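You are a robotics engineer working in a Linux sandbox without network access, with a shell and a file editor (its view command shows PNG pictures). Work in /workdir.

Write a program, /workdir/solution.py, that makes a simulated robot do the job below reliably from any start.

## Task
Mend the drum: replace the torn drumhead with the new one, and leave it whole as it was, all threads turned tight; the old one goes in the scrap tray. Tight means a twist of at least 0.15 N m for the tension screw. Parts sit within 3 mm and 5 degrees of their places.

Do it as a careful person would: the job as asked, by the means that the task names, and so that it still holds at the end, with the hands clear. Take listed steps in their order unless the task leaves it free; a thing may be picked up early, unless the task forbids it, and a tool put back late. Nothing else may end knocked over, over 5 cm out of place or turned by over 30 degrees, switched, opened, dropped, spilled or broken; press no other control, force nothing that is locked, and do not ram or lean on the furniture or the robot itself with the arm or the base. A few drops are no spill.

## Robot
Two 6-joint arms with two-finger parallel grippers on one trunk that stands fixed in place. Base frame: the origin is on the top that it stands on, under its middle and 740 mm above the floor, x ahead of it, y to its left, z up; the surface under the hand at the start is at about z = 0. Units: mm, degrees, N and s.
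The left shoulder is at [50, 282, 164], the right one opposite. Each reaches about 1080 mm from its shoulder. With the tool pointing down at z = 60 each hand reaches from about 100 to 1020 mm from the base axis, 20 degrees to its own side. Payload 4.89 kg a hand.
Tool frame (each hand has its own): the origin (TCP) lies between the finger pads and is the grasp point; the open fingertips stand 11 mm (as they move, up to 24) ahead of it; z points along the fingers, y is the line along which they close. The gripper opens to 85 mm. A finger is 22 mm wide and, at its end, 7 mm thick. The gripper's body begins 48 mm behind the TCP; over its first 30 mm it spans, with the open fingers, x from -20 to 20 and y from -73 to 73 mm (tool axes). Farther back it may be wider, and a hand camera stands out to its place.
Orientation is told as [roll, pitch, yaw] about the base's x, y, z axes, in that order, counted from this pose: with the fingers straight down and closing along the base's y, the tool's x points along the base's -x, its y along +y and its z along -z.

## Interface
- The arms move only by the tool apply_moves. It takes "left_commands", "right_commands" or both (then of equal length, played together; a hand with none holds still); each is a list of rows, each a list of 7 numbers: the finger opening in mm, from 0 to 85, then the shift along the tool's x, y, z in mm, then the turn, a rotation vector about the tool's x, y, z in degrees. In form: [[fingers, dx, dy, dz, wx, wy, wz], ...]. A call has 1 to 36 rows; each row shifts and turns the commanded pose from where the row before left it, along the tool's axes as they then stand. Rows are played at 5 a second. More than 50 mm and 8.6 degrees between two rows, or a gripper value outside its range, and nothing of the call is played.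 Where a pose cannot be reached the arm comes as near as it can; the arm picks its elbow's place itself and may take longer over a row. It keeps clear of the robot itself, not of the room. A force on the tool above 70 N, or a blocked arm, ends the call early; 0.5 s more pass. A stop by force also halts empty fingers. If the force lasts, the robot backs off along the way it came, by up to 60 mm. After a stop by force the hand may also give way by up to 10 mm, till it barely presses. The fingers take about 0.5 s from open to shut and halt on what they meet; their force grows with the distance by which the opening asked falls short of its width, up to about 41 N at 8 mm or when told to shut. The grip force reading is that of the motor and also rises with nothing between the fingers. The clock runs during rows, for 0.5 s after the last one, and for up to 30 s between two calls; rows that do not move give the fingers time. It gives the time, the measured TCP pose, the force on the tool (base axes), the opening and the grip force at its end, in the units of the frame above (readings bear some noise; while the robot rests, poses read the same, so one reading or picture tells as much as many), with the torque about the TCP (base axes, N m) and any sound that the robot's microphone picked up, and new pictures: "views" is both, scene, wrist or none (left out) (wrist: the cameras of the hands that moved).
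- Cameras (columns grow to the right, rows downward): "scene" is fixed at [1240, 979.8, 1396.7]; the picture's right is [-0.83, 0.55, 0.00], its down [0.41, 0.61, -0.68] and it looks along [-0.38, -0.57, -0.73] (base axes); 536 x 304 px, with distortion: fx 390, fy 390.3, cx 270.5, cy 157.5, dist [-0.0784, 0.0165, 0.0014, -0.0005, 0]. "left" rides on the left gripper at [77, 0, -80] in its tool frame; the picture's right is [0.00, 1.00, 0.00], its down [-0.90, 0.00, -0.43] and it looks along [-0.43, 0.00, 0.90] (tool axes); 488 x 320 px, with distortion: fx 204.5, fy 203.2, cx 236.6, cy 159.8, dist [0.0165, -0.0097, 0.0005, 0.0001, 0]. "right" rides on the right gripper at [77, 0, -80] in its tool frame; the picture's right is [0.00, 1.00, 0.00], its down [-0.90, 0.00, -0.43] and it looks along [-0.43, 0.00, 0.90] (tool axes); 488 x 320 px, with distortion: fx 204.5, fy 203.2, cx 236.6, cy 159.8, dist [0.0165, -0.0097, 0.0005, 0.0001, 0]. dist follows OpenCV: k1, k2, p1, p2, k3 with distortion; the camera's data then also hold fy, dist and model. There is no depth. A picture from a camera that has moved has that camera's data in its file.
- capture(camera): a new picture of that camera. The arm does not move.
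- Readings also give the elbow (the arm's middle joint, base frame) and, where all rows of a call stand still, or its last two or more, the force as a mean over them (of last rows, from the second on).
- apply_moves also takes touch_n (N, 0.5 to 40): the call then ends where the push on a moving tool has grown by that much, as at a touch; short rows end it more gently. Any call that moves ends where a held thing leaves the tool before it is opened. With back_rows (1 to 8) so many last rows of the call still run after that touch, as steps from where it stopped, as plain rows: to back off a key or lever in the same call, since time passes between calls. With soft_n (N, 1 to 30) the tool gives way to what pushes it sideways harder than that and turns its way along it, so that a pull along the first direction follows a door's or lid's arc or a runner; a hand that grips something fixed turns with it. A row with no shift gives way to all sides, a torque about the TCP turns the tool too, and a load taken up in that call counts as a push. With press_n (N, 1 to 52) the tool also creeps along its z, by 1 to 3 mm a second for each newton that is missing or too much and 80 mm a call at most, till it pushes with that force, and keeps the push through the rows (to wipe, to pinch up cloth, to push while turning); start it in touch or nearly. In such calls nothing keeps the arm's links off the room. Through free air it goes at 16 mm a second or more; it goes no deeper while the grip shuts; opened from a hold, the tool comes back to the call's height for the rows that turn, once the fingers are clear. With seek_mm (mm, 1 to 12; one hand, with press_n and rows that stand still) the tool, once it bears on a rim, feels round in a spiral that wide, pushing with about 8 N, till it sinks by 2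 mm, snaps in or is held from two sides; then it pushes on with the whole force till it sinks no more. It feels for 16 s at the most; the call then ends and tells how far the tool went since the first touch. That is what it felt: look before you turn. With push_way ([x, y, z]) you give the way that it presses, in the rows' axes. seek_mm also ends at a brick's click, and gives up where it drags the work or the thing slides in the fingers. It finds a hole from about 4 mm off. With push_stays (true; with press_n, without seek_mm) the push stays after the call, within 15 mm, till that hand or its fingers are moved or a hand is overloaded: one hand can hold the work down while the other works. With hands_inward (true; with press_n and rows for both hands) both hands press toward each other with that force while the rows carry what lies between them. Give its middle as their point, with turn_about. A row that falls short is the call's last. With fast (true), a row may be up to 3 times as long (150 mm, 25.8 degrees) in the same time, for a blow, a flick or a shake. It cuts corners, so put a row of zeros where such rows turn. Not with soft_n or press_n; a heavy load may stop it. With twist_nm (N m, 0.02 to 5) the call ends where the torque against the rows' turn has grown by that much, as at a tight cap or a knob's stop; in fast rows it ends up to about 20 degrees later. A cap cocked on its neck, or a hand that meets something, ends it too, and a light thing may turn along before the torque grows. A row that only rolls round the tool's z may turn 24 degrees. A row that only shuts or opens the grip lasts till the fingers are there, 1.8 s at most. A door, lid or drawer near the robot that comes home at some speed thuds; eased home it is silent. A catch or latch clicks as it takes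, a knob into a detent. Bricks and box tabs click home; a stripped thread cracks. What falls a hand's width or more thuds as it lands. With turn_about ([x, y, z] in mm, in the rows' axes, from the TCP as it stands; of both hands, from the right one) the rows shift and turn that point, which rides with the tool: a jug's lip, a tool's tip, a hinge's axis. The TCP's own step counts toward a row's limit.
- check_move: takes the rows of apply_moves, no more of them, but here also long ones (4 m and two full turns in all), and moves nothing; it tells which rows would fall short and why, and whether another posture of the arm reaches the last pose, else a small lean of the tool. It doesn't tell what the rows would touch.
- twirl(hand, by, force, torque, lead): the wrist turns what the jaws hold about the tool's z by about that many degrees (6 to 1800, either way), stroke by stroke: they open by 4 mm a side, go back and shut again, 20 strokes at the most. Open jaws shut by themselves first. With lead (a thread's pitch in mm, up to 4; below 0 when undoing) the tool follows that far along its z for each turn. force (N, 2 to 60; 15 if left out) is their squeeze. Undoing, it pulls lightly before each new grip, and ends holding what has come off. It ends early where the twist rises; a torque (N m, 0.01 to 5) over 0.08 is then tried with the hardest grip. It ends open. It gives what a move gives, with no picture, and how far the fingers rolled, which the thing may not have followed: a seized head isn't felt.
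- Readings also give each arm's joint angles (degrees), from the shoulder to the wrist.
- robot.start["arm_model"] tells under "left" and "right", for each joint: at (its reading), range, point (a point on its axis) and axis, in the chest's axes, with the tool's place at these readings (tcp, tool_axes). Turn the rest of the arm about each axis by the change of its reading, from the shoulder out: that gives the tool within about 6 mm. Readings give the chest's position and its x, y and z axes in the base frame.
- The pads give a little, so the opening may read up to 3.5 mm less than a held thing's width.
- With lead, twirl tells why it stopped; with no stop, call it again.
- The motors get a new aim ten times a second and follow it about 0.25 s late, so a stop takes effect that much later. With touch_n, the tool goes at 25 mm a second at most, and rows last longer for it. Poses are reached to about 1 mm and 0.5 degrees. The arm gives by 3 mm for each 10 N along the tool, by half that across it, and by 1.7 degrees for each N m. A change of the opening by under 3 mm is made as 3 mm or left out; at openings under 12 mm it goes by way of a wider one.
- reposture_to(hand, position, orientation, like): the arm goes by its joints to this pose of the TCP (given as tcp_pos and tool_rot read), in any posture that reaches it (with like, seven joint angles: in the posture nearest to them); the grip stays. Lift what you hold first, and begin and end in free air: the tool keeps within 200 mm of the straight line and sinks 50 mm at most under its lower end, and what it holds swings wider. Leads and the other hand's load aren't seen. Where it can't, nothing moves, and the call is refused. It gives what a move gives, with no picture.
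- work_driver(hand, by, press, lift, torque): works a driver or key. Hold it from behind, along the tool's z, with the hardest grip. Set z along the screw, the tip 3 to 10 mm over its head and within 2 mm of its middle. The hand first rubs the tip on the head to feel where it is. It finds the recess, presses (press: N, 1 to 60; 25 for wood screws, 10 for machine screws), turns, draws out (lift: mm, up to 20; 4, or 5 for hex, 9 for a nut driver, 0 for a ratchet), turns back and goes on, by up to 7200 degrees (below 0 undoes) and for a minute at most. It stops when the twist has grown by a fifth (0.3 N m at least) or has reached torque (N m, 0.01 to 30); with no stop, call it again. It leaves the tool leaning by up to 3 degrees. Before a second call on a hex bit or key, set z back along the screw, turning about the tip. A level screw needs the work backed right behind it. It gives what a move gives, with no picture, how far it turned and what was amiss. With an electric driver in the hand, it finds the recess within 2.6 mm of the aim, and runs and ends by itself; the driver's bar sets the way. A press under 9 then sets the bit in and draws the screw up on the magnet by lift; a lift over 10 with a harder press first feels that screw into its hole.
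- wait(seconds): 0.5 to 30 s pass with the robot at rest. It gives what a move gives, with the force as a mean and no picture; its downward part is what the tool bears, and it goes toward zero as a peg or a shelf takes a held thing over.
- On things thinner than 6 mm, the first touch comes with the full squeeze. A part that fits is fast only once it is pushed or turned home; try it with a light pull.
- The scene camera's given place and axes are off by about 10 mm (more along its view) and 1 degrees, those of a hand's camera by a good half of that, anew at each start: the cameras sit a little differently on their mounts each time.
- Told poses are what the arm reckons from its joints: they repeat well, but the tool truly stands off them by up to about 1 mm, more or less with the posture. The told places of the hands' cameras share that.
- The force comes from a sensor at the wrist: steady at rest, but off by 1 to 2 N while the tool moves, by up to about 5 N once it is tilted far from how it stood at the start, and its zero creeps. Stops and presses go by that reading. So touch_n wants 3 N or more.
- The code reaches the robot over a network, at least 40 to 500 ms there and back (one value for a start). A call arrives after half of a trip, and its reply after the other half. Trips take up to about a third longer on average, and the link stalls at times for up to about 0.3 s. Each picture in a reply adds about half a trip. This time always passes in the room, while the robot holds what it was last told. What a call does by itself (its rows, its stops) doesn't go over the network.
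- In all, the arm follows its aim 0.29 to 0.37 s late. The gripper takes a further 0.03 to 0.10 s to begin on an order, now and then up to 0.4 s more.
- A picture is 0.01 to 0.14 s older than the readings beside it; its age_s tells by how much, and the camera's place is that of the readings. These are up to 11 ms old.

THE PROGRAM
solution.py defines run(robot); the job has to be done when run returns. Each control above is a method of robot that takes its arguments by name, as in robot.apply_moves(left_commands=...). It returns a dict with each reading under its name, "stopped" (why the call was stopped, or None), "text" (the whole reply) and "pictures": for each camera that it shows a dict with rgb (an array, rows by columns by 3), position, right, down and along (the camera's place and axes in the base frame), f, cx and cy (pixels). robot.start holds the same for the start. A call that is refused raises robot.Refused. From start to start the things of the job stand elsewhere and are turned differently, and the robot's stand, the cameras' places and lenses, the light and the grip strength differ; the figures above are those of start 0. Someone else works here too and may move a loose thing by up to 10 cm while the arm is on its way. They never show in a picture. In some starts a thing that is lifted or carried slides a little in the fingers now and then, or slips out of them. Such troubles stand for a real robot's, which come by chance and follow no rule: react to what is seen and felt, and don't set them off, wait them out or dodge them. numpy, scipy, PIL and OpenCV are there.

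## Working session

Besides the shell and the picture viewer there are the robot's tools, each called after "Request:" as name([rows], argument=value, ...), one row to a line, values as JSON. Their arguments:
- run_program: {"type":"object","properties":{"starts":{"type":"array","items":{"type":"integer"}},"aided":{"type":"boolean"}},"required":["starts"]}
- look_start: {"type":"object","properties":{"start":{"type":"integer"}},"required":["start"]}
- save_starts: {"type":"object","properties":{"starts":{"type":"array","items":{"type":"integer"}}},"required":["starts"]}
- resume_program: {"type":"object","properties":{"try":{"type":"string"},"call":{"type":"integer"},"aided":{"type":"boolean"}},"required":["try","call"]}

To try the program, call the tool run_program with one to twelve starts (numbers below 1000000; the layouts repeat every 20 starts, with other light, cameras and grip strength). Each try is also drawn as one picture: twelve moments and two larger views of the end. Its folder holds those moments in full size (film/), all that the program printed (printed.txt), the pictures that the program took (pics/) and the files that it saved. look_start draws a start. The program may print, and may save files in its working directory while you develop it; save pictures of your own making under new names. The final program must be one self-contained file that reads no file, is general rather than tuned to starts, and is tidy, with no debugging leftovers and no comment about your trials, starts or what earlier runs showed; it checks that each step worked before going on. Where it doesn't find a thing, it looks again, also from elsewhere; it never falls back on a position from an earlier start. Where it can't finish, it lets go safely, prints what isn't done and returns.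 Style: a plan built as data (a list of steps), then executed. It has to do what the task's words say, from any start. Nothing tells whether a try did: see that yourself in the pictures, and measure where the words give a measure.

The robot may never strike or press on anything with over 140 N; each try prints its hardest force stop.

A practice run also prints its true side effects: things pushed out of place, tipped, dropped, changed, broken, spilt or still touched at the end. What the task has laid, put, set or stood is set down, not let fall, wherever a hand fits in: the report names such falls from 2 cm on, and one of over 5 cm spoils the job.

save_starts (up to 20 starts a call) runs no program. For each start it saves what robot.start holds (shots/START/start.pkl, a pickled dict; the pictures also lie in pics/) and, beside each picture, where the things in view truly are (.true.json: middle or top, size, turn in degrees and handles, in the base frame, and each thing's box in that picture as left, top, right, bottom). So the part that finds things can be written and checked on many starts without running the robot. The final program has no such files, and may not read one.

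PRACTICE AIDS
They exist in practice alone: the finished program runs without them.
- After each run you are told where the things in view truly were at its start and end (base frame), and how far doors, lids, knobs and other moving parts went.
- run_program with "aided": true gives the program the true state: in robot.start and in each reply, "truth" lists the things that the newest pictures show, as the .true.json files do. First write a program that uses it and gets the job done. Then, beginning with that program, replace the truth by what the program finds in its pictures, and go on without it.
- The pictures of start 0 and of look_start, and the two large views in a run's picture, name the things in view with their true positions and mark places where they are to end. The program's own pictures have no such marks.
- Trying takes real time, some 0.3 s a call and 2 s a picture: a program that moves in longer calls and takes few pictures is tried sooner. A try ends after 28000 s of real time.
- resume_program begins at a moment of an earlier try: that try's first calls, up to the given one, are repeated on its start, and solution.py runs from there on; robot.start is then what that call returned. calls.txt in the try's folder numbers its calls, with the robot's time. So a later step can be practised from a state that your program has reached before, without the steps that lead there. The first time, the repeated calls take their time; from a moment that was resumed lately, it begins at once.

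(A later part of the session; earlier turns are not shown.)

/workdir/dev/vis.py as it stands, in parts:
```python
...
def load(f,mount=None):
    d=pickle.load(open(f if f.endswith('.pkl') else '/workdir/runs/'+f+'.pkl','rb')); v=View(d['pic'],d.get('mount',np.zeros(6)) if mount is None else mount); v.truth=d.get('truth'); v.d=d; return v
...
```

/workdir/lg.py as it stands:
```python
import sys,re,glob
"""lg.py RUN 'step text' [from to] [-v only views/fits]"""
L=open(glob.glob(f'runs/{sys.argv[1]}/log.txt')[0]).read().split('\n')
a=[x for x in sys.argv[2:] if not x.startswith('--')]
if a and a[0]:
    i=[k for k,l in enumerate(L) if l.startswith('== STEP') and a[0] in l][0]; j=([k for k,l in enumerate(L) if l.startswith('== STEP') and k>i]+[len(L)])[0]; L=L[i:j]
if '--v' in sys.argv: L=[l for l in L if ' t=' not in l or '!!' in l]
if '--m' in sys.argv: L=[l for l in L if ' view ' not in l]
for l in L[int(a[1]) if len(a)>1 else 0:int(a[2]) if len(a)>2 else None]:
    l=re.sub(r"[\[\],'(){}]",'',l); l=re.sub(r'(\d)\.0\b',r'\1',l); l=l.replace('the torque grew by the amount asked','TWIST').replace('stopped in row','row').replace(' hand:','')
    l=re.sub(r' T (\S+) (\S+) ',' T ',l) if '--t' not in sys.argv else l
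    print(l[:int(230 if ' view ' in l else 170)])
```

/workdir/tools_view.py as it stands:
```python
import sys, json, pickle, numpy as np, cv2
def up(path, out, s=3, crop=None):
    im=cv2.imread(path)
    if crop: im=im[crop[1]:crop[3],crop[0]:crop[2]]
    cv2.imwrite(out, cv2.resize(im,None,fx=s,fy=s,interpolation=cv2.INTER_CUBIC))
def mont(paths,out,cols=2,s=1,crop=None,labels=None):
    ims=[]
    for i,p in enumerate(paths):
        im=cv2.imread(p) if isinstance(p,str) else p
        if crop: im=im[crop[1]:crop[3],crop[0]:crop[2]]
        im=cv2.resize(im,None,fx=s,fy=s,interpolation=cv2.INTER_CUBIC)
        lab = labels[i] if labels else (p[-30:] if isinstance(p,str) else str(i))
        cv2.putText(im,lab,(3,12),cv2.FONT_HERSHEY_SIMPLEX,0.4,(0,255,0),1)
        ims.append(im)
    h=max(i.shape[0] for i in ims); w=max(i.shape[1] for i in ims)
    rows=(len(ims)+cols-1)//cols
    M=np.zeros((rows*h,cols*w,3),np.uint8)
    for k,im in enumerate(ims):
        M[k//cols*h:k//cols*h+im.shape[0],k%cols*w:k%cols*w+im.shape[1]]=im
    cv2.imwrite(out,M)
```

```bash
cd /workdir; cat src/f_job.py
```

```text
# ---------------------------------------------------------------- the job

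SCREW_GRIP, SCREW_OPENING, SCREW_HANG = 141.5, 38.0, 9.0
HOOP_GRIP, HOOP_OPENING = 35.5, 25.0
STROKE, PITCH = 320.0, 1.0
TIGHT = 0.27
FEEL_ROUND = [np.zeros(3)] + [r * heading(360 * i / n) for r, n in ((2.2, 6), (4.5, 10)) for i in range(n)]


class Job(Bench):
    """The steps of the job and how far it has come."""

    def __init__(self, robot):
        super().__init__(robot)
        self.screws = {k: "drum" for k in range(4)}
        self.hole_of = {}
        self.hoop, self.old_head, self.new_head = "drum", "drum", "stand"
        self.holder = None
        self.drum_stood = None

    # ------------------------------------------------------------ seeing the things as they are now

    def shape(self, name):
        if name == "drum":
            if self.hoop == "drum":
                shape = HOOP_RINGS.put([0, 0, 0], HOOP_ON_DRUM)
                for k, lug in enumerate(LUGS):
                    shape += SCREW.put(lug, SCREW_TOP) if self.screws[k] == "drum" else EAR.put(lug, HOOP_ON_DRUM)
            elif "drum" in (self.old_head, self.new_head):
                shape = HEAD.put([0, 0, 0], RIM_ON_DRUM) + LUG_TOPS
            else:
                shape = SHELL + LUG_TOPS
            return (shape + DOT.put([0, 0, 0], RIM_ON_DRUM) if self.new_head == "drum" else shape).repeating(90)
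        if name == "stand":
            taken = [self.hole_of[k] for k, where in self.screws.items() if where == "stand"]
            parts = [SCREW.put(hole, PARKED_TOP) if j in taken else TUBE.put(hole, TUBE_TOP) for j, hole in enumerate(HOLES)]
            return sum(parts, PLATE)
        return {"new head": (HEAD + DOT).put([0, 0, 0], RIM_ON_STAND), "tray": TRAY, "hoop": HOOP}[name]

    def measure(self, arm, name, yaw=None):
        self.stow(self.other(arm))
        return self.find(arm, name, self.shape(name), yaw)

    def survey(self):
        """Find everything from above, and learn how the hands' cameras sit on their mounts."""
        names = ("drum", "new head", "stand", "tray")
        views = {arm: [] for arm in self.arms}
        fits = {name: (0.0, 0.0, None) for name in names}
        for count, (x, y) in enumerate(((430, 220), (560, 220), (480, 340), (640, 160))):
            self.together({arm: pose([x, -arm.side * y, 420], 0) for arm in self.arms}, grips=dict.fromkeys(self.arms, 85))
            for arm in self.arms:
                view = self.view(arm)
                views[arm].append(view)
                for name in names:
                    fit = search(view, self.shape(name), np.array([x, -arm.side * y, 0.0]), 260)
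                    fits[name] = max(fits[name], fit, key=merit)
            if count and all(merit(fits[name]) > AGREES[name] for name in names):
                break
        else:
            raise Trouble("not found: " + ", ".join(name for name in names if merit(fits[name]) <= AGREES[name]))
        self.places.update({name: fit[2] for name, fit in fits.items()})
        self.places["leaflet"] = np.mean([find_leaflet(views[arm][:1]) for arm in self.arms], axis=0)
        for arm in (self.right, self.left):
            self.tune_camera(arm, views[arm])
        self.places["leaflet"] = find_leaflet([views[arm][0] for arm in self.arms])
        for name in names:
            fit = max((search(view, self.shape(name), self.places[name], 60) for arm in self.arms for view in views[arm]), key=merit)
            self.places[name] = fit[2]

    def tune_camera(self, arm, views):
        self.stow(self.other(arm))
        top = at(self.places["drum"], SCREW_TOP)
        for turn, height in ((-135, 290), (-45, 230), (45, 290), (135, 230)):
            views.append(self.look(arm, top, height, arm.mid_yaw(top) + turn))
        marks, starts = [], {}
        for name, parts in MARKS.items():
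            for v, view in enumerate(views):
                fit = search(view, self.shape(name), self.places[name], 60)
                if merit(fit) > AGREES[name] - 0.1:
                    starts.update({(v, len(marks) + m): spot(fit[2], part[2]) for m, part in enumerate(parts)})
            marks += [part[:2] for part in parts]
        if calibrate(views, marks, starts) > 0.3:
            self.mounts[arm][:] = 0
            raise Trouble(f"the pictures of the {arm.name} camera do not agree")

    # ------------------------------------------------------------ moving the drum

    def upright_room(self, arm, point, z):
        return self.room(arm, pose(at(point, z), arm.mid_yaw(point)))

    def room_at_screws(self, drum):
        return min(max(self.upright_room(arm, spot(drum, lug), SCREW_GRIP) for arm in self.arms) for lug in LUGS)

    def draw_drum_near(self):
        """Where a screw is out of easy reach, slide the drum to the nearest free place from which it is not."""
        drum = self.places["drum"]
        if self.room_at_screws(drum) > 12:
            return
        needed = {name: min(gap - 1, 135) for name, gap in gaps_on_table(drum, self.places).items() if name != "drum"}
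        for distance, angle in itertools.product(np.arange(20, 200, 10), np.arange(0, 360, 15)):
            goal = drum + distance * heading(angle)
            gaps = gaps_on_table(goal, self.places)
            if all(gaps[name] > gap for name, gap in needed.items()) and self.room_at_screws(goal) > 22:
                self.drum_stood = drum if self.drum_stood is None else self.drum_stood
                return self.slide_drum(goal)
        raise Trouble("there is no place from which all screws can be reached")

    def slide_drum_back(self):
        if self.drum_stood is not None:
            self.slide_drum(self.drum_stood)

    def slide_drum(self, goal):
        arm, hold = self.choose_hoop_hold((self.places["drum"], HOOP_ON_DRUM), (goal, HOOP_ON_DRUM))
        self.measure(arm, "drum")
        self.grip_hoop(arm, self.places["drum"], HOOP_ON_DRUM, hold)
        end = self.hoop_pose(arm, goal, HOOP_ON_DRUM, hold)
        arm.go(np.r_[end[:5], arm.aim[5] + wrap(end[5] - arm.aim[5])], step=8)
        arm.fingers(HOOP_OPENING)
        self.places["drum"] = goal
        self.measure(arm, "drum")
        if apart(self.places["drum"], goal) > 8:
            raise Trouble("the drum did not follow the hand")

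    # ------------------------------------------------------------ the screws

    def choose_hand_and_hole(self, k):
        """The hand and the stand's hole for a screw, such that the screws still in the drum are served too."""
        waiting = [k] + [n for n, where in self.screws.items() if where == "drum" and n != k]
        free = [j for j in range(4) if j not in [self.hole_of[n] for n, where in self.screws.items() if where == "stand"]]
        at_lug = {(arm, n): self.upright_room(arm, spot(self.places["drum"], LUGS[n]), SCREW_GRIP) for arm in self.arms for n in waiting}
        at_hole = {(arm, j): self.upright_room(arm, spot(self.places["stand"], HOLES[j]), PARKED_TOP) for arm in self.arms for j in free}

        def room(arm, n, j):
            return min(at_lug[arm, n], at_hole[arm, j], 30.0 if arm is self.left else 29.0)

        order = max(itertools.permutations(free, len(waiting)),
                    key=lambda holes: sorted(max(room(arm, n, j) for arm in self.arms) for n, j in zip(waiting, holes)))
        return max(self.arms, key=lambda arm: room(arm, k, order[0])), order[0]

    def hole_pose(self, arm, point, z):
        """The hand over a hole of the stand: fingers closing along the row, the camera away from the drum."""
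        across = self.places["stand"][2] + 90
        towards_drum = bearing(self.places["drum"] - self.places["stand"])
        choices = [arm.fit(pose(at(point, z), towards_drum + wrap(across - towards_drum, 180) + turn)) for turn in (0, 180)]
        return max(choices, key=lambda p: min(self.room(arm, p), 5.0))

    def grip_screw(self, arm):
        arm.fingers(0)
        if not 21.5 < arm.opening < 27:
            raise Trouble("the screw is not between the fingers")

    def check_screw_held(self, arm, k):
        if not 21.5 < arm.opening < 27:
            self.screws[k] = "lost"
            raise Trouble("the screw has left the fingers")

    def over_screw(self, arm, k, way):
        """Bring the open fingers round a screw on the drum, ready to undo it (way 1) or do it up (way -1)."""
        self.measure(arm, "drum")
        point = spot(self.places["drum"], LUGS[k])
        start = pose(at(point, SCREW_GRIP), arm.mid_yaw(point) - way * STROKE / 2)
        self.approach(arm, start, SCREW_OPENING)
        return start

    def turn(self, arm, by, step=23.5, **options):
        """Turn the gripped screw, following its thread. False if it was stopped."""
        end = arm.aim + [0, 0, by / 360 * PITCH, 0, 0, by]
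        return self.play({arm: between(arm.aim, end, 45.0, step)}, **options)

    def regrip(self, arm, start):
        """Let go of the screw and roll back for another stroke. Gives the upward force on the free hand."""
        arm.fingers(SCREW_OPENING)
        arm.trust_readings()
        arm.go(np.r_[start[:5], arm.aim[5]]) if np.abs(start - arm.aim)[:3].max() > 1.2 else None
        arm.roll(start[5])
        unloaded = arm.force[2]
        self.grip_screw(arm)
        return unloaded

    def holds_fast(self, arm, unloaded):
        """Pull lightly at the gripped screw. If the thread holds it, go back down."""
        arm.shift([0, 0, 2.5])
        if unloaded - arm.rest()[2] < 2.5:
            return False
        arm.shift([0, 0, -2.5])
        return True

    def feel_in(self, arm, above, floor):
        """Lower the held screw into a hole, trying round about where it lands on the rim."""
        unloaded = arm.rest()[2]
        for offset in FEEL_ROUND:
            arm.go(np.r_[above[:2] + offset[:2], arm.aim[2:]])
            arm.go(raised(arm.aim, floor - 4), touch_n=4)
            if arm.pose[2] < floor + 2.5 or self.holds_fast(arm, unloaded):
                return unloaded
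            arm.shift([0, 0, 2.5])
        raise Trouble("the screw does not find its hole")

    def take_out_screw(self, k):
        if self.screws[k] == "drum":
            self.holder, self.hole_of[k] = self.choose_hand_and_hole(k)
            self.unscrew(self.holder, k)
        self.park_screw(self.holder, k)

    def unscrew(self, arm, k):
        start = self.over_screw(arm, k, 1)
        unloaded = arm.force[2]
        self.grip_screw(arm)
        for stroke in range(16):
            self.turn(arm, STROKE)
            if stroke >= 6 and not self.holds_fast(arm, unloaded):
                self.screws[k] = "hand"
                if not arm.go(arm.aim + [0, 0, 45, 0, 0, 0], touch_n=GUARD):
                    raise Trouble("the screw catches in the hoop")
                return self.check_screw_held(arm, k)
            unloaded = self.regrip(arm, start)
        raise Trouble("the screw does not come out")

    def park_screw(self, arm, k):
        j = self.hole_of[k]
        self.measure(arm, "stand", self.hole_pose(arm, spot(self.places["stand"], HOLES[j]), PARKED_TOP)[5])
        self.check_screw_held(arm, k)
        floor = PARKED_TOP + SCREW_HANG
        above = self.hole_pose(arm, spot(self.places["stand"], HOLES[j]), floor + 50)
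        self.approach(arm, above)
        self.feel_in(arm, above, floor)
        self.check_screw_held(arm, k)
        arm.fingers(SCREW_OPENING)
        self.screws[k] = "stand"

    def put_in_screw(self, k):
        if self.screws[k] == "stand":
            lug, hole = spot(self.places["drum"], LUGS[k]), spot(self.places["stand"], HOLES[self.hole_of[k]])
            self.holder = max(self.arms, key=lambda arm: min(self.upright_room(arm, lug, SCREW_GRIP), self.upright_room(arm, hole, PARKED_TOP), 30.0))
            self.fetch_screw(self.holder, k)
        self.start_screw(self.holder, k)

    def fetch_screw(self, arm, k):
        hole = HOLES[self.hole_of[k]]
        view = self.measure(arm, "stand", self.hole_pose(arm, spot(self.places["stand"], hole), PARKED_TOP)[5])
        top = refine([view], SCREW, spot(self.places["stand"], hole), PARKED_TOP)[0]
        if match([view], SCREW, top, PARKED_TOP)[0] < 0.4 or apart(top, spot(self.places["stand"], hole)) > 4:
            top = spot(self.places["stand"], hole)
        self.approach(arm, self.hole_pose(arm, top, PARKED_TOP + SCREW_HANG), SCREW_OPENING)
        self.grip_screw(arm)
        self.screws[k] = "hand"
        arm.shift([0, 0, 45], step=10)

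    def start_screw(self, arm, k):
        """Bring the held screw into its lug and run it most of the way down."""
        self.measure(arm, "drum")
        self.check_screw_held(arm, k)
        point = spot(self.places["drum"], LUGS[k])
        floor = LOOSE_TOP + SCREW_HANG
        above = pose(at(point, floor + 42), arm.mid_yaw(point) + STROKE / 2)
        self.approach(arm, above)
        unloaded = self.feel_in(arm, above, floor)
        self.check_screw_held(arm, k)
        start = raised(arm.aim, SCREW_GRIP)
        self.turn(arm, -STROKE, twist_nm=0.1)
        if not self.holds_fast(arm, unloaded):
            raise Trouble("the thread has not taken")
        self.screws[k] = "drum"
        for _ in range(5):
            self.regrip(arm, start)
            if not self.turn(arm, -STROKE, twist_nm=0.1):
                break
        arm.fingers(SCREW_OPENING)

    def tighten_screw(self, k):
        point = spot(self.places["drum"], LUGS[k])
        arm = max(self.arms, key=lambda arm: min(self.upright_room(arm, point, SCREW_GRIP), 30.0))
        start = self.over_screw(arm, k, -1)
        self.grip_screw(arm)
        for _ in range(8):
            if not self.turn(arm, -STROKE, 12.0, twist_nm=0.08):
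                break
            self.regrip(arm, start)
        arm.fingers(SCREW_OPENING)
        arm.roll(start[5])
        arm.rest()
        unloaded = arm.twist
        self.grip_screw(arm)
        for _ in range(40):
            self.turn(arm, -2.5 if arm.twist - unloaded > 0.06 else -4.0)
            if arm.twist - unloaded > TIGHT:
                return arm.fingers(SCREW_OPENING)
        raise Trouble("the screw does not get tight")

    # ------------------------------------------------------------ the hoop

    def hoop_pose(self, arm, place, z, hold):
        """The pose in which the fingers straddle the hoop's wall midway between two ears."""
        out = place[2] + hold[0]
        return arm.fit(pose(at(place, z + HOOP_GRIP) + HOOP_WALL * heading(out), out + hold[1]))

    def hoop_room(self, arm, hold, *stations):
        return min(self.room(arm, self.hoop_pose(arm, place, z + lift, hold)) for place, z in stations for lift in (0, 100))

    def choose_hoop_hold(self, *stations, arms=None):
        holds = itertools.product(arms or self.arms, itertools.product((45, 135, 225, 315), (90, -90)))
        return max(holds, key=lambda choice: min(self.hoop_room(*choice, *stations), 30.0 if choice[0] is self.left else 20.0))

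    def grip_hoop(self, arm, place, z, hold):
        self.approach(arm, self.hoop_pose(arm, place, z, hold), HOOP_OPENING)
        arm.fingers(0)
        if not 1.5 < arm.opening < 8:
            raise Trouble("the hoop is not between the fingers")

    def lift_hoop(self, arm, place, z, hold):
        self.grip_hoop(arm, place, z, hold)
        rim = HOOP.put(place, z).points[:64:6]
        arm.load = (rim - arm.aim[:3]) @ axes(arm.aim)
        self.holder, self.hold, self.hoop = arm, hold, "hand"
        arm.shift([0, 0, 30], step=5)

    def check_hoop_held(self, arm):
        if not 1.5 < arm.opening < 8:
            self.hoop, arm.load = "lost", arm.load[:0]
            raise Trouble("the hoop has left the fingers")

    def lower_hoop(self, arm, z):
        """Lower the held hoop until it rests. Gives how much higher than z that is."""
        self.check_hoop_held(arm)
        arm.go(raised(arm.aim, z + HOOP_GRIP - 6), touch_n=4)
        return arm.pose[2] - z - HOOP_GRIP

    def release_hoop(self, arm, where):
        arm.fingers(HOOP_OPENING)
        self.hoop, arm.load = where, arm.load[:0]

    def free_patch(self):
        """A bare patch of the table for the hoop, checked by eye, with a hand and a hold that reach it."""
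        drum = self.places["drum"]
        points = [np.array([x, y, 0.0]) for x in np.arange(200, 640, 15) for y in np.arange(-600, 600, 15)]
        scored = [(min(*gaps_on_table(p, self.places).values(), 145) - 0.01 * apart(p, self.left.base), *p) for p in points]
        tried = []
        for score, *point in sorted(scored, reverse=True):
            if score < 105 or len(tried) > 6:
                break
            if any(apart(point, other) < 50 for other in tried):
                continue
            tried.append(point)
            options = [(place, *self.choose_hoop_hold((drum, HOOP_ON_DRUM), (place, 0.0)))
                       for place in (at(point, drum[2] + turn) for turn in (0, -45, 45, -90, 90))]
            place, arm, hold = max(options, key=lambda o: min(self.hoop_room(*o[1:], (drum, HOOP_ON_DRUM), (o[0], 0.0)), 20.0))
            if self.hoop_room(arm, hold, (drum, HOOP_ON_DRUM), (place, 0.0)) > 8:
                self.stow(self.other(arm))
                if is_bare(self.look(arm, at(point, 0), 260), point, 108):
                    return place, arm, hold
        raise Trouble("there is no free place for the hoop")

    def lay_hoop_aside(self):
        if self.hoop == "drum":
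            self.places["hoop"], arm, hold = self.free_patch()
            self.measure(arm, "drum")
            self.lift_hoop(arm, self.places["drum"], HOOP_ON_DRUM, hold)
        arm = self.holder
        if self.hoop == "hand":
            self.approach(arm, self.hoop_pose(arm, self.places["hoop"], 15.0, self.hold))
            if self.lower_hoop(arm, 0.0) > 5:
                raise Trouble("the hoop does not rest on the table")
            self.release_hoop(arm, "table")
        self.measure(arm, "hoop")

    def put_hoop_back(self):
        if self.hoop == "table":
            arm, hold = self.choose_hoop_hold((self.places["hoop"], 0.0), (self.places["drum"], HOOP_ON_DRUM))
            self.measure(arm, "drum")
            self.measure(arm, "hoop")
            self.lift_hoop(arm, self.places["hoop"], 0.0, hold)
        arm, drum = self.holder, self.places["drum"]
        above = self.hoop_pose(arm, drum, HOOP_ON_DRUM + 22, self.hold)
        self.approach(arm, above)
        self.view(arm)
        for offset in FEEL_ROUND[:7]:
            arm.go(above + np.r_[offset, 0, 0, 0])
            if self.lower_hoop(arm, HOOP_ON_DRUM) < 3:
                break
            arm.go(raised(arm.aim, above[2]))
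        else:
            raise Trouble("the hoop does not go down over the head")
        self.release_hoop(arm, "drum")
        self.measure(arm, "drum")
        if apart(self.places["drum"], drum) > 3 or abs(self.places["drum"][2] - drum[2]) > 2:
            raise Trouble("the hoop's ears are not over the lugs")

    # ------------------------------------------------------------ the drumheads

    def forces(self):
        self.play({arm: [arm.aim] * 3 for arm in self.arms})
        return np.array([arm.force for arm in self.arms])

    def squeeze(self, unloaded, line):
        left, right = (self.forces() - unloaded) @ heading(line)
        return (left - right) / 2

    def carry(self, start, end, turn=0.0, step=25.0, **options):
        """Move both hands as one, so that the point between them goes from start to end."""
        count = int(np.ceil(max((np.linalg.norm(end - start) + np.radians(abs(turn)) * 110) / step, abs(turn) / 5, 1)))
        paths = {arm: [] for arm in self.arms}
        for share, arm in itertools.product(np.linspace(0, 1, count + 1)[1:], self.arms):
            rot = turned([0, 0, share * turn])
            point = start + share * (end - start) + rot @ (arm.aim[:3] - start)
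            paths[arm].append(pose_from(point, rot @ axes(arm.aim), arm.aim[5] + share * turn))
        return self.play(paths, **options)

    def spread(self, line, by):
        self.together({arm: arm.aim + np.r_[-arm.side * by * heading(line), 0, 0, 0] for arm in self.arms}, step=2.0)

    def lift_head(self, point, line, slants):
        """Take a drumhead's rim between the two hands and lift it."""
        poses = {arm: arm.fit(clasp_pose(arm, point, point[2], line, slants[arm], 8.0)) for arm in self.arms}
        self.stow(self.left)
        for arm in (self.right, self.left):
            self.travel(arm, poses[arm], CLASP_OPENING)
        if not self.together(poses, touch_n=GUARD):
            raise Trouble("a hand met something beside the drumhead")
        for arm in self.arms:
            arm.settle(poses[arm])
        unloaded = self.forces()
        self.spread(line, -9.5)
        for _ in range(8):
            if self.squeeze(unloaded, line) > 7:
                break
            self.spread(line, -1.0)
        else:
            raise Trouble("the drumhead is not between the hands")
        self.carry(point, at(point, CARRY_HEIGHT), step=8)
        if self.squeeze(unloaded, line) < 3:
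            raise Trouble("the drumhead has left the hands")

    def release_head(self, line):
        self.spread(line, 8.0)
        self.together({arm: raised(arm.aim, TRAVEL_HEIGHT) for arm in self.arms}, step=20)
        for arm in self.arms:
            arm.trust_readings(1.0)

    def scrap_old_head(self):
        if self.old_head == "drum":
            self.measure(self.left, "tray")
            self.measure(self.right, "drum")
            source, target = at(self.places["drum"], RIM_ON_DRUM), at(self.places["tray"], RIM_IN_TRAY + 2)
            slants = list(itertools.product((0, 10, -10), (0, 10, -10), (0, -180)))
            first, last, slants = plan_clasp(self.arms, self.places, source, target, [slants] * 2, self.places["tray"][2] + 45)
            self.lift_head(source, first, slants)
            self.old_head = "hands"
            self.carry(at(source, CARRY_HEIGHT), at(target, CARRY_HEIGHT), last - first)
            self.carry(at(target, CARRY_HEIGHT), target, touch_n=GUARD)
            self.release_head(last)
            self.old_head = "tray"
        self.stow(self.right)
        self.places["old head"] = at(self.places["tray"], 0)
        self.find(self.left, "old head", HEAD.put([0, 0, 0], RIM_IN_TRAY))
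        if apart(self.places["old head"], self.places["tray"]) > 20:
            raise Trouble("the old head does not lie in the tray")

    def seat_new_head(self):
        if self.new_head == "stand":
            self.measure(self.right, "drum")
            self.measure(self.right, "new head")
            source, target = at(self.places["new head"], RIM_ON_STAND), at(self.places["drum"], RIM_ON_DRUM)
            slants = list(itertools.product((0, 10, -10, 20, -20), (0, 10, -10), (-180,)))
            first, last, slants = plan_clasp(self.arms, self.places, source, target, [slants] * 2)
            self.lift_head(source, first, slants)
            self.new_head = "hands"
            above = at(target, RIM_ON_DRUM + 24)
            self.carry(at(source, CARRY_HEIGHT), at(target, CARRY_HEIGHT), last - first)
            self.carry(at(target, CARRY_HEIGHT), above)
            for _ in range(3):
                view = self.view(self.right)
                fit = search(view, DOT, at(target, 0), 10, above[2])
                if fit[0] < 0.6 or apart(fit[2], target) < 0.7:
                    break
                self.carry(at(fit[2], above[2]), above)
            self.forces()
            self.carry(above, at(target, RIM_ON_DRUM + 10), step=3)
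            self.forces()
            self.carry(at(target, RIM_ON_DRUM + 10), at(target, RIM_ON_DRUM - 1), step=3)
            self.forces()
            self.release_head(last)
            self.new_head = "drum"
        shell = self.places["drum"]
        self.stow(self.left)
        self.measure(self.right, "drum")
        if apart(self.places["drum"], shell) > 3:
            raise Trouble("the new head is not centred on the shell")

    # ------------------------------------------------------------ ending

    def clear_hands(self):
        for arm in self.arms:
            self.stow(arm)

    def recover(self):
        """After a setback, bring the hands up; those that carry nothing open first."""
        for arm in self.arms:
            carries = arm is self.holder and "hand" in (self.hoop, *self.screws.values())
            if arm.grip < 20 and not carries:
                arm.fingers(SCREW_OPENING if arm.opening > 15 else HOOP_OPENING)
            arm.trust_readings(1.0)
            arm.go(raised(arm.aim, max(arm.aim[2], TRAVEL_HEIGHT)), step=20)


def is_bare(view, point, radius):
    """Whether a round patch of the table shows no edge."""
    offsets = np.arange(-radius, radius + 1, 3.0)
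    flat, covered = view.from_above(point[0] + offsets, point[1] + offsets, 0)
    inside = covered & (np.hypot(*np.meshgrid(offsets, offsets)) < radius)
    grey = np.log(flat.mean(2) + 8)
    detail = np.abs(ndimage.gaussian_filter(grey, 1) - ndimage.gaussian_filter(grey, 3))
    return inside.mean() > 0.6 and (detail[inside] > 0.06).mean() < 0.004


CROSSWISE = (0, 2, 1, 3)
PLAN = [
    ("find the things", Job.survey),
    ("bring the drum within reach", Job.draw_drum_near),
    *((f"take out screw {k + 1}", Job.take_out_screw, k) for k in CROSSWISE),
    ("lay the hoop aside", Job.lay_hoop_aside),
    ("put the torn head in the scrap tray", Job.scrap_old_head),
    ("seat the new head", Job.seat_new_head),
    ("put the hoop back", Job.put_hoop_back),
    *((f"put in screw {k + 1}", Job.put_in_screw, k) for k in CROSSWISE),
    *((f"tighten screw {k + 1}", Job.tighten_screw, k) for k in CROSSWISE),
    ("slide the drum back", Job.slide_drum_back),
    ("clear the hands", Job.clear_hands),
]
ATTEMPTS = 3


def attempt(job, name, action, *arguments):
    """Do one step, trying again after a setback. False if it could not be done."""
    for _ in range(ATTEMPTS):
        try:
            action(job, *arguments)
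            return True
        except (Trouble, job.robot.Refused) as trouble:
            print(f"{name}: {trouble}")
            job.recover()
    return False


def run(robot):
    job = Job(robot)
    for index, step in enumerate(PLAN):
        if not attempt(job, *step):
            print("Not done:", "; ".join(name for name, *_ in PLAN[index:]))
            return
    print("The drum is mended.")
```

```bash
cd /workdir; cat dev/vis.py; python lg.py 018_start0 'put the hoop back'; python lg.py 018_start0 'put in screw 1' | head -50
```

```text
import pickle,time,glob,sys,re
sys.path.insert(0,'/workdir')
from tools_view import mont
exec(''.join(open(f).read() for f in sorted(glob.glob('/workdir/src/[a-z]_*.py'))))
from kin import truth
from kin2 import LY
from concurrent.futures import ProcessPoolExecutor
np.set_printoptions(precision=2,suppress=True,linewidth=170)
def load(f,mount=None):
    d=pickle.load(open(f if f.endswith('.pkl') else '/workdir/runs/'+f+'.pkl','rb')); v=View(d['pic'],d.get('mount',np.zeros(6)) if mount is None else mount); v.truth=d.get('truth'); v.d=d; return v
def tru(v,name):
    t=[t for t in v.truth if t['name']==name and 'centre' in t][0]; return np.array([*t['centre'][:2],t['yaw']],float)
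TN={'drum':('small drum',45),'new head':('new drumhead',0),'stand':('screw stand',-90),'tray':('scrap tray',0)}
def tp(s,n):
    t=truth(s%20)[TN[n][0]]; return np.array([*t['centre'][:2],t['yaw']+TN[n][1]],float)
def draw(v,shapes,s=3):
    im=cv2.resize(v.picture['rgb'][...,::-1],None,fx=s,fy=s,interpolation=cv2.INTER_CUBIC)
    for sh in shapes:
        for u,ok in zip(v.project(sh.points),v.sees(sh)):
            if ok and abs(u).max()<2000: cv2.circle(im,tuple(np.round((u+.5)*s-.5).astype(int)),1,(0,255,0),-1)
    return im
STARTS=[1,3,5,6,8,9,10,11,13,17,18,19]
class Rb: start=pickle.load(open('/workdir/shots/0/start.pkl','rb'))
== STEP put the hoop back call 293 
#294 t=672.3 r 340.8 -288.3 400.4 0.4 0.1 0.1 F 0.9 0 0 T 0.01 o 22.3 0 
#295 t=676.5 l 610.8 -73.5 267.2 0.1 0 0.1 F -0.5 -0.6 0.3 T 0 o 22.1 0.1 
#296 view v0296l drum 575 -74 50 91 0 new 576 -73 92 104 0 hoop 229 270 10 91 0 crew 443 70 41 -56 0 crew 537 55 41 -54 1 crew 395 78 41 -54 1 crew 490 62 41 -63 2 tor 466 288 14 100 0 tand 466 66 23 81 0
   fit 150 0.7 1 575.3 -73.3 -45.1 was 577.2 -74.1 -44.9
#297 t=680.4 l 255 270.7 228.9 -0.1 -0.2 0.1 F -0.5 -0.2 1 T 0.01 o 22.1 0 
#298 view v0298l drum 575 -74 50 91 0 new 576 -73 92 104 0 hoop 229 270 10 91 0 crew 443 70 41 -56 0 crew 537 55 41 -54 1 crew 395 78 41 -54 1 crew 490 62 41 -63 2 tor 466 288 14 100 0 tray 468 286 14 83 0 tand 466 66 23 81 0
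   fit 150 0.7 1 229.6 271 -44.6 was 229 271.2 -44.3
#299 t=684.1 l 311.9 271.9 230.6 0.3 0.1 90.6 F -0.6 -0.4 1 T 0 o 24.8 0.1 
#300 t=692.8 l 311.9 272.6 35.5 0.1 -0.2 90.5 F -0.9 -0.8 1.3 T 0.01 o 24.8 0.1 touch_n: 5
#301 t=693.7 l 311.7 271.6 35.8 0 -0.3 90.5 F -0.6 -0.7 1.2 T 0.02 o 24.8 0.1 
#302 t=695 l 312.1 271.1 35.6 -0.2 -0.1 90.1 F -0.68 -0.39 1.78 T 0.02 o 4.8 38.9 
#303 t=697.8 l 312.1 271.2 65.5 -0.2 0 90.1 F -0.2 -0.9 -1.2 T 0 o 4.8 38.7 
#304 t=701.6 l 656 -75.7 229.8 -0.2 0 90.1 F -0.8 -0.7 -0.6 T 0.01 o 4.8 38.5 
#305 t=705.5 l 656.9 -74.7 149.7 -0.1 -0.2 89.6 F -0.3 -1 -0.5 T 0.01 o 4.8 38.7 touch_n: 5
#306 t=706.5 l 657.3 -73 149.3 0 0.2 89.6 F -0.1 -0.6 -0.9 T 0.01 o 4.8 38.9 
#307 view v0307l drum 575 -74 50 91 0 new 576 -73 92 104 0 hoop 576 -72 121 89 2 crew 443 70 41 -56 0 crew 537 55 41 -54 1 crew 395 78 41 -54 1 crew 490 62 41 -63 2 tor 466 288 14 100 0 tand 466 66 23 81 0 tray 468 286 14 83 0
#308 t=707.6 l 657.4 -73 149.4 0 0.2 89.6 F -0.2 -0.7 -1.05 T 0.01 o 4.8 38.4 
#309 t=709.5 l 657.9 -73.2 128.4 0.1 0.2 89.6 F -0.7 -1 -0.8 T 0 o 4.8 39.1 touch_n: 4 row 1 left TOUCH
#310 t=710.9 l 657.1 -72.4 128.3 0.1 0.2 89.6 F -0.68 -0.88 1.01 T 0.01 o 24.8 0.1 
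#311 t=713 l 574.1 -40.9 284.6 0 0.3 89.6 F -0.2 -1 0.7 T 0 o 24.8 0 
#312 view v0312l drum 575 -74 50 91 0 new 576 -73 92 104 0 hoop 576 -72 102 89 0 crew 443 70 41 -56 0 crew 537 55 41 -54 1 crew 395 78 41 -54 1 crew 490 62 41 -63 2 tor 466 288 14 100 0 tand 466 66 23 81 0 tray 468 286 14 83 0
   fit 150 0.71 1 575.6 -72 -45.8 was 575.3 -73.3 -45.1
== STEP put in screw 1 call 312 
#313 t=719.2 l 460.7 30.5 229.2 0.2 0.4 -99.3 F 0.1 -0.7 0.9 T 0.01 o 24.8 0.2 
#314 view v0314l drum 575 -74 50 91 0 new 576 -73 92 104 0 hoop 576 -72 102 89 0 crew 443 70 41 -56 0 crew 537 55 41 -54 1 crew 395 78 41 -54 1 crew 490 62 41 -63 2 tor 466 288 14 100 0 tand 466 66 23 81 0 tray 468 286 14 83 0
   fit 150 0.73 1 466.4 66.6 -9.2 was 466.9 65.9 -9.6
#315 t=721.2 l 393.6 77.4 229.2 0.1 -0.2 -99.2 F -0.7 -1.4 1 T -0.01 o 37.9 0 
#316 t=727.8 l 394 78.1 84.2 -0.1 0 -99.2 F -0.4 -0.9 1.3 T 0.01 o 37.9 0.1 touch_n: 5
#317 t=728.7 l 394.5 78.6 83.1 -0.1 0 -99.2 F -0.3 -0.7 1.4 T 0.01 o 37.9 0 
#318 t=729.7 l 394.6 77.3 84.2 -0.1 0 -99.2 F -0.4 -0.6 1.2 T 0.01 o 37.9 0.1 
#319 t=730.6 l 395.3 78.3 84 -0.1 0 -99.2 F 0 -0.4 1.1 T 0 o 37.9 0.1 
#320 t=731.9 l 395 78.6 84 -0.1 0 -99.2 F -0.42 -0.49 1.38 T 0 o 24 40.6 
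#321 t=733.6 l 394.7 78.3 129 0 -0.1 -99.2 F -0.1 -0.4 -0.2 T 0 o 24 40.5 
#322 t=736.2 l 570.3 -104.1 283.3 0.1 0.1 -99.2 F -0.8 -0.8 0.2 T 0 o 24 41 
#323 view v0323l drum 575 -74 50 91 0 new 576 -73 92 104 0 hoop 576 -72 102 89 0 crew 442 70 41 -56 1 crew 537 55 41 -54 2 crew 571 -104 241 -54 2 crew 490 63 41 -63 2 tor 466 288 14 100 0 tand 466 66 23 81 0
   fit 150 0.72 1 575.9 -72.3 -45.8 was 575.6 -72 -45.8
#324 t=743.2 l 643.5 -140.8 231.2 0 0 125.7 F -0.4 -0.1 1.2 T 0 o 24 41.2 
#325 t=745.8 l 643.5 -140.9 184.9 0 -0.1 125.6 F 0.2 -0.3 1.4 T 0 o 24 40.4 touch_n: 5
#326 t=746.7 l 642.9 -141.6 185 0 -0.1 125.6 F -0.6 -1 1.3 T 0 o 24 40.9 
#327 t=748 l 642.8 -141.7 184.9 0 -0.1 125.6 F -0.14 -0.48 1.33 T 0 o 24 40.7 
#328 t=749 l 642.8 -141.7 184.9 0 -0.1 125.6 F -0.15 -0.46 1.35 T 0 o 24 40.7 
#329 t=751.8 l 643.6 -142.1 141.8 -0.1 0.2 125.6 F 3.1 -4 1.3 T 0.01 o 24 40.8 touch_n: 4 row 2 left TOUCH
#330 t=756.1 l 643.4 -142.3 141 0.1 0.3 165.6 F 2.6 -5.2 0.9 T 0.02 o 24 40.4 twist_nm: 0.1
#331 t=757.1 l 643.1 -142.2 141.3 0.1 0.4 165.6 F 2.7 -3 -1.4 T -0.04 o 24 40.7 
#332 t=758.4 l 642.9 -142.3 141.3 0.1 0.4 165.5 F 2.53 -3.12 -1.51 T -0.03 o 24 40.2 
#333 t=759.5 l 643.2 -142.2 141.1 0.1 0.4 165.6 F 3.6 -5.1 0.4 T 0 o 24 41 
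#334 t=761.2 l 643.2 -142.3 140.9 0.1 0.4 165.4 F -0.04 -0.97 1.38 T 0 o 37.6 0.1 
#335 t=764.8 l 643.1 -141.2 141 -0.1 0 125.7 F -0.3 -0.5 1.6 T 0.01 o 37.6 0.1 
#336 t=766.1 l 642.9 -141.6 141.1 0 0 125.6 F -0.7 -1.6 1.57 T -0.03 o 24.8 40.9 
#337 t=771.6 l 642.8 -141.7 140.2 0.1 0 165.4 F -1.7 -3.8 3.5 T 0.01 o 24.8 40.6 twist_nm: 0.1
#338 t=772.9 l 642.9 -141.4 139.7 0.1 0 165.8 F -0.56 -1.5 2.03 T 0 o 37.9 0 
#339 t=773.9 l 643 -141.5 140.7 0.1 0 165.9 F -0.1 -1.4 1.7 T -0.01 o 37.9 0 
#340 t=777.4 l 643.4 -141.6 140.7 0 0.1 125.7 F 0.1 -0.8 0.8 T 0 o 37.9 0 
#341 t=778.8 l 643.3 -141.8 140.9 0 0.1 125.7 F -0.41 -1.56 1.12 T 0.01 o 24.8 40.3 
#342 t=782.7 l 643.3 -141.5 139.9 0 0.1 165.7 F 1.2 -1 1 T 0.02 o 24.8 40.6 twist_nm: 0.1
#343 t=784 l 643.2 -141.5 139.4 0 0.1 165.7 F -0.3 -0.69 0.97 T 0 o 37.9 0 
#344 t=784.9 l 643.3 -141.7 140.9 0 0.1 165.7 F 0 0 0.9 T -0.01 o 37.9 0 
#345 t=788.5 l 643.3 -141.8 140.8 -0.1 0 125.4 F -0.4 -0.8 1.1 T -0.01 o 37.9 0.1 
#346 t=789.8 l 643.4 -141.7 141 -0.1 0 125.4 F -0.07 -0.41 1.92 T -0.01 o 24 40.4 
#347 t=794.5 l 643.4 -141.8 140.2 0 0 165.3 F -0.8 -0.2 4.2 T 0.03 o 24 40.8 twist_nm: 0.1
#348 t=795.9 l 643.4 -141.7 139.3 0 0 165.2 F -0.25 -0.62 1.3 T 0 o 37.9 0.2 
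#349 t=796.8 l 643.4 -141.9 141.4 0 0.1 165.2 F -0.6 -0.3 1 T 0.01 o 37.9 0.1 
#350 t=800.3 l 643.5 -142.2 140.9 -0.1 0.2 125.7 F -0.5 -0.7 1.1 T -0.01 o 37.9 0 
#351 t=801.7 l 643.5 -142.3 141.2 -0.1 0.2 125.7 F -0.58 -0.86 1.72 T 0 o 24.8 40.5 
#352 t=806 l 644 -142.1 140.4 0 0.1 165.4 F 0.4 -0.3 2.8 T 0.02 o 24.8 40.7 twist_nm: 0.1
#353 t=807.3 l 644.1 -141.9 139.7 0 0.1 165.3 F -0.51 -0.85 1.62 T 0 o 38.4 0 
#354 t=808.3 l 643.8 -141.9 140.8 0 0.1 165.3 F -1.3 -1.1 0.9 T 0 o 38.4 0 
#355 t=811.8 l 643.5 -142 140.7 -0.4 0.2 126 F -0.2 -0.7 1 T -0.01 o 38.4 0 
#356 t=813.1 l 643.7 -142.1 141.2 -0.5 0.2 125.9 F 0.01 -0.6 2.09 T -0.01 o 24.8 40.2 
#357 t=818.2 l 644 -141.9 140.3 0.1 0.1 165.7 F 0 -0.3 3.6 T 0.02 o 24.8 40.7 twist_nm: 0.1
#358 t=819.6 l 643.5 -141.9 139.5 0.1 0.2 165.5 F -0.08 -0.32 1.75 T 0 o 38.4 0 
```

```bash
cd /workdir; cat > dev/p1.py <<'E'
from vis import *
ims=[]
for n in('v0296l','v0307l','v0312l','v0323l'):
    v=load('018_start0/'+n); ims.append(cv2.resize(v.picture['rgb'][...,::-1],None,fx=2,fy=2,interpolation=cv2.INTER_CUBIC))
cv2.imwrite('/workdir/v/a.png',np.vstack([np.hstack(ims[:2]),np.hstack(ims[2:])]))
E
cd dev; python p1.py
```

```text
(no output)
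```

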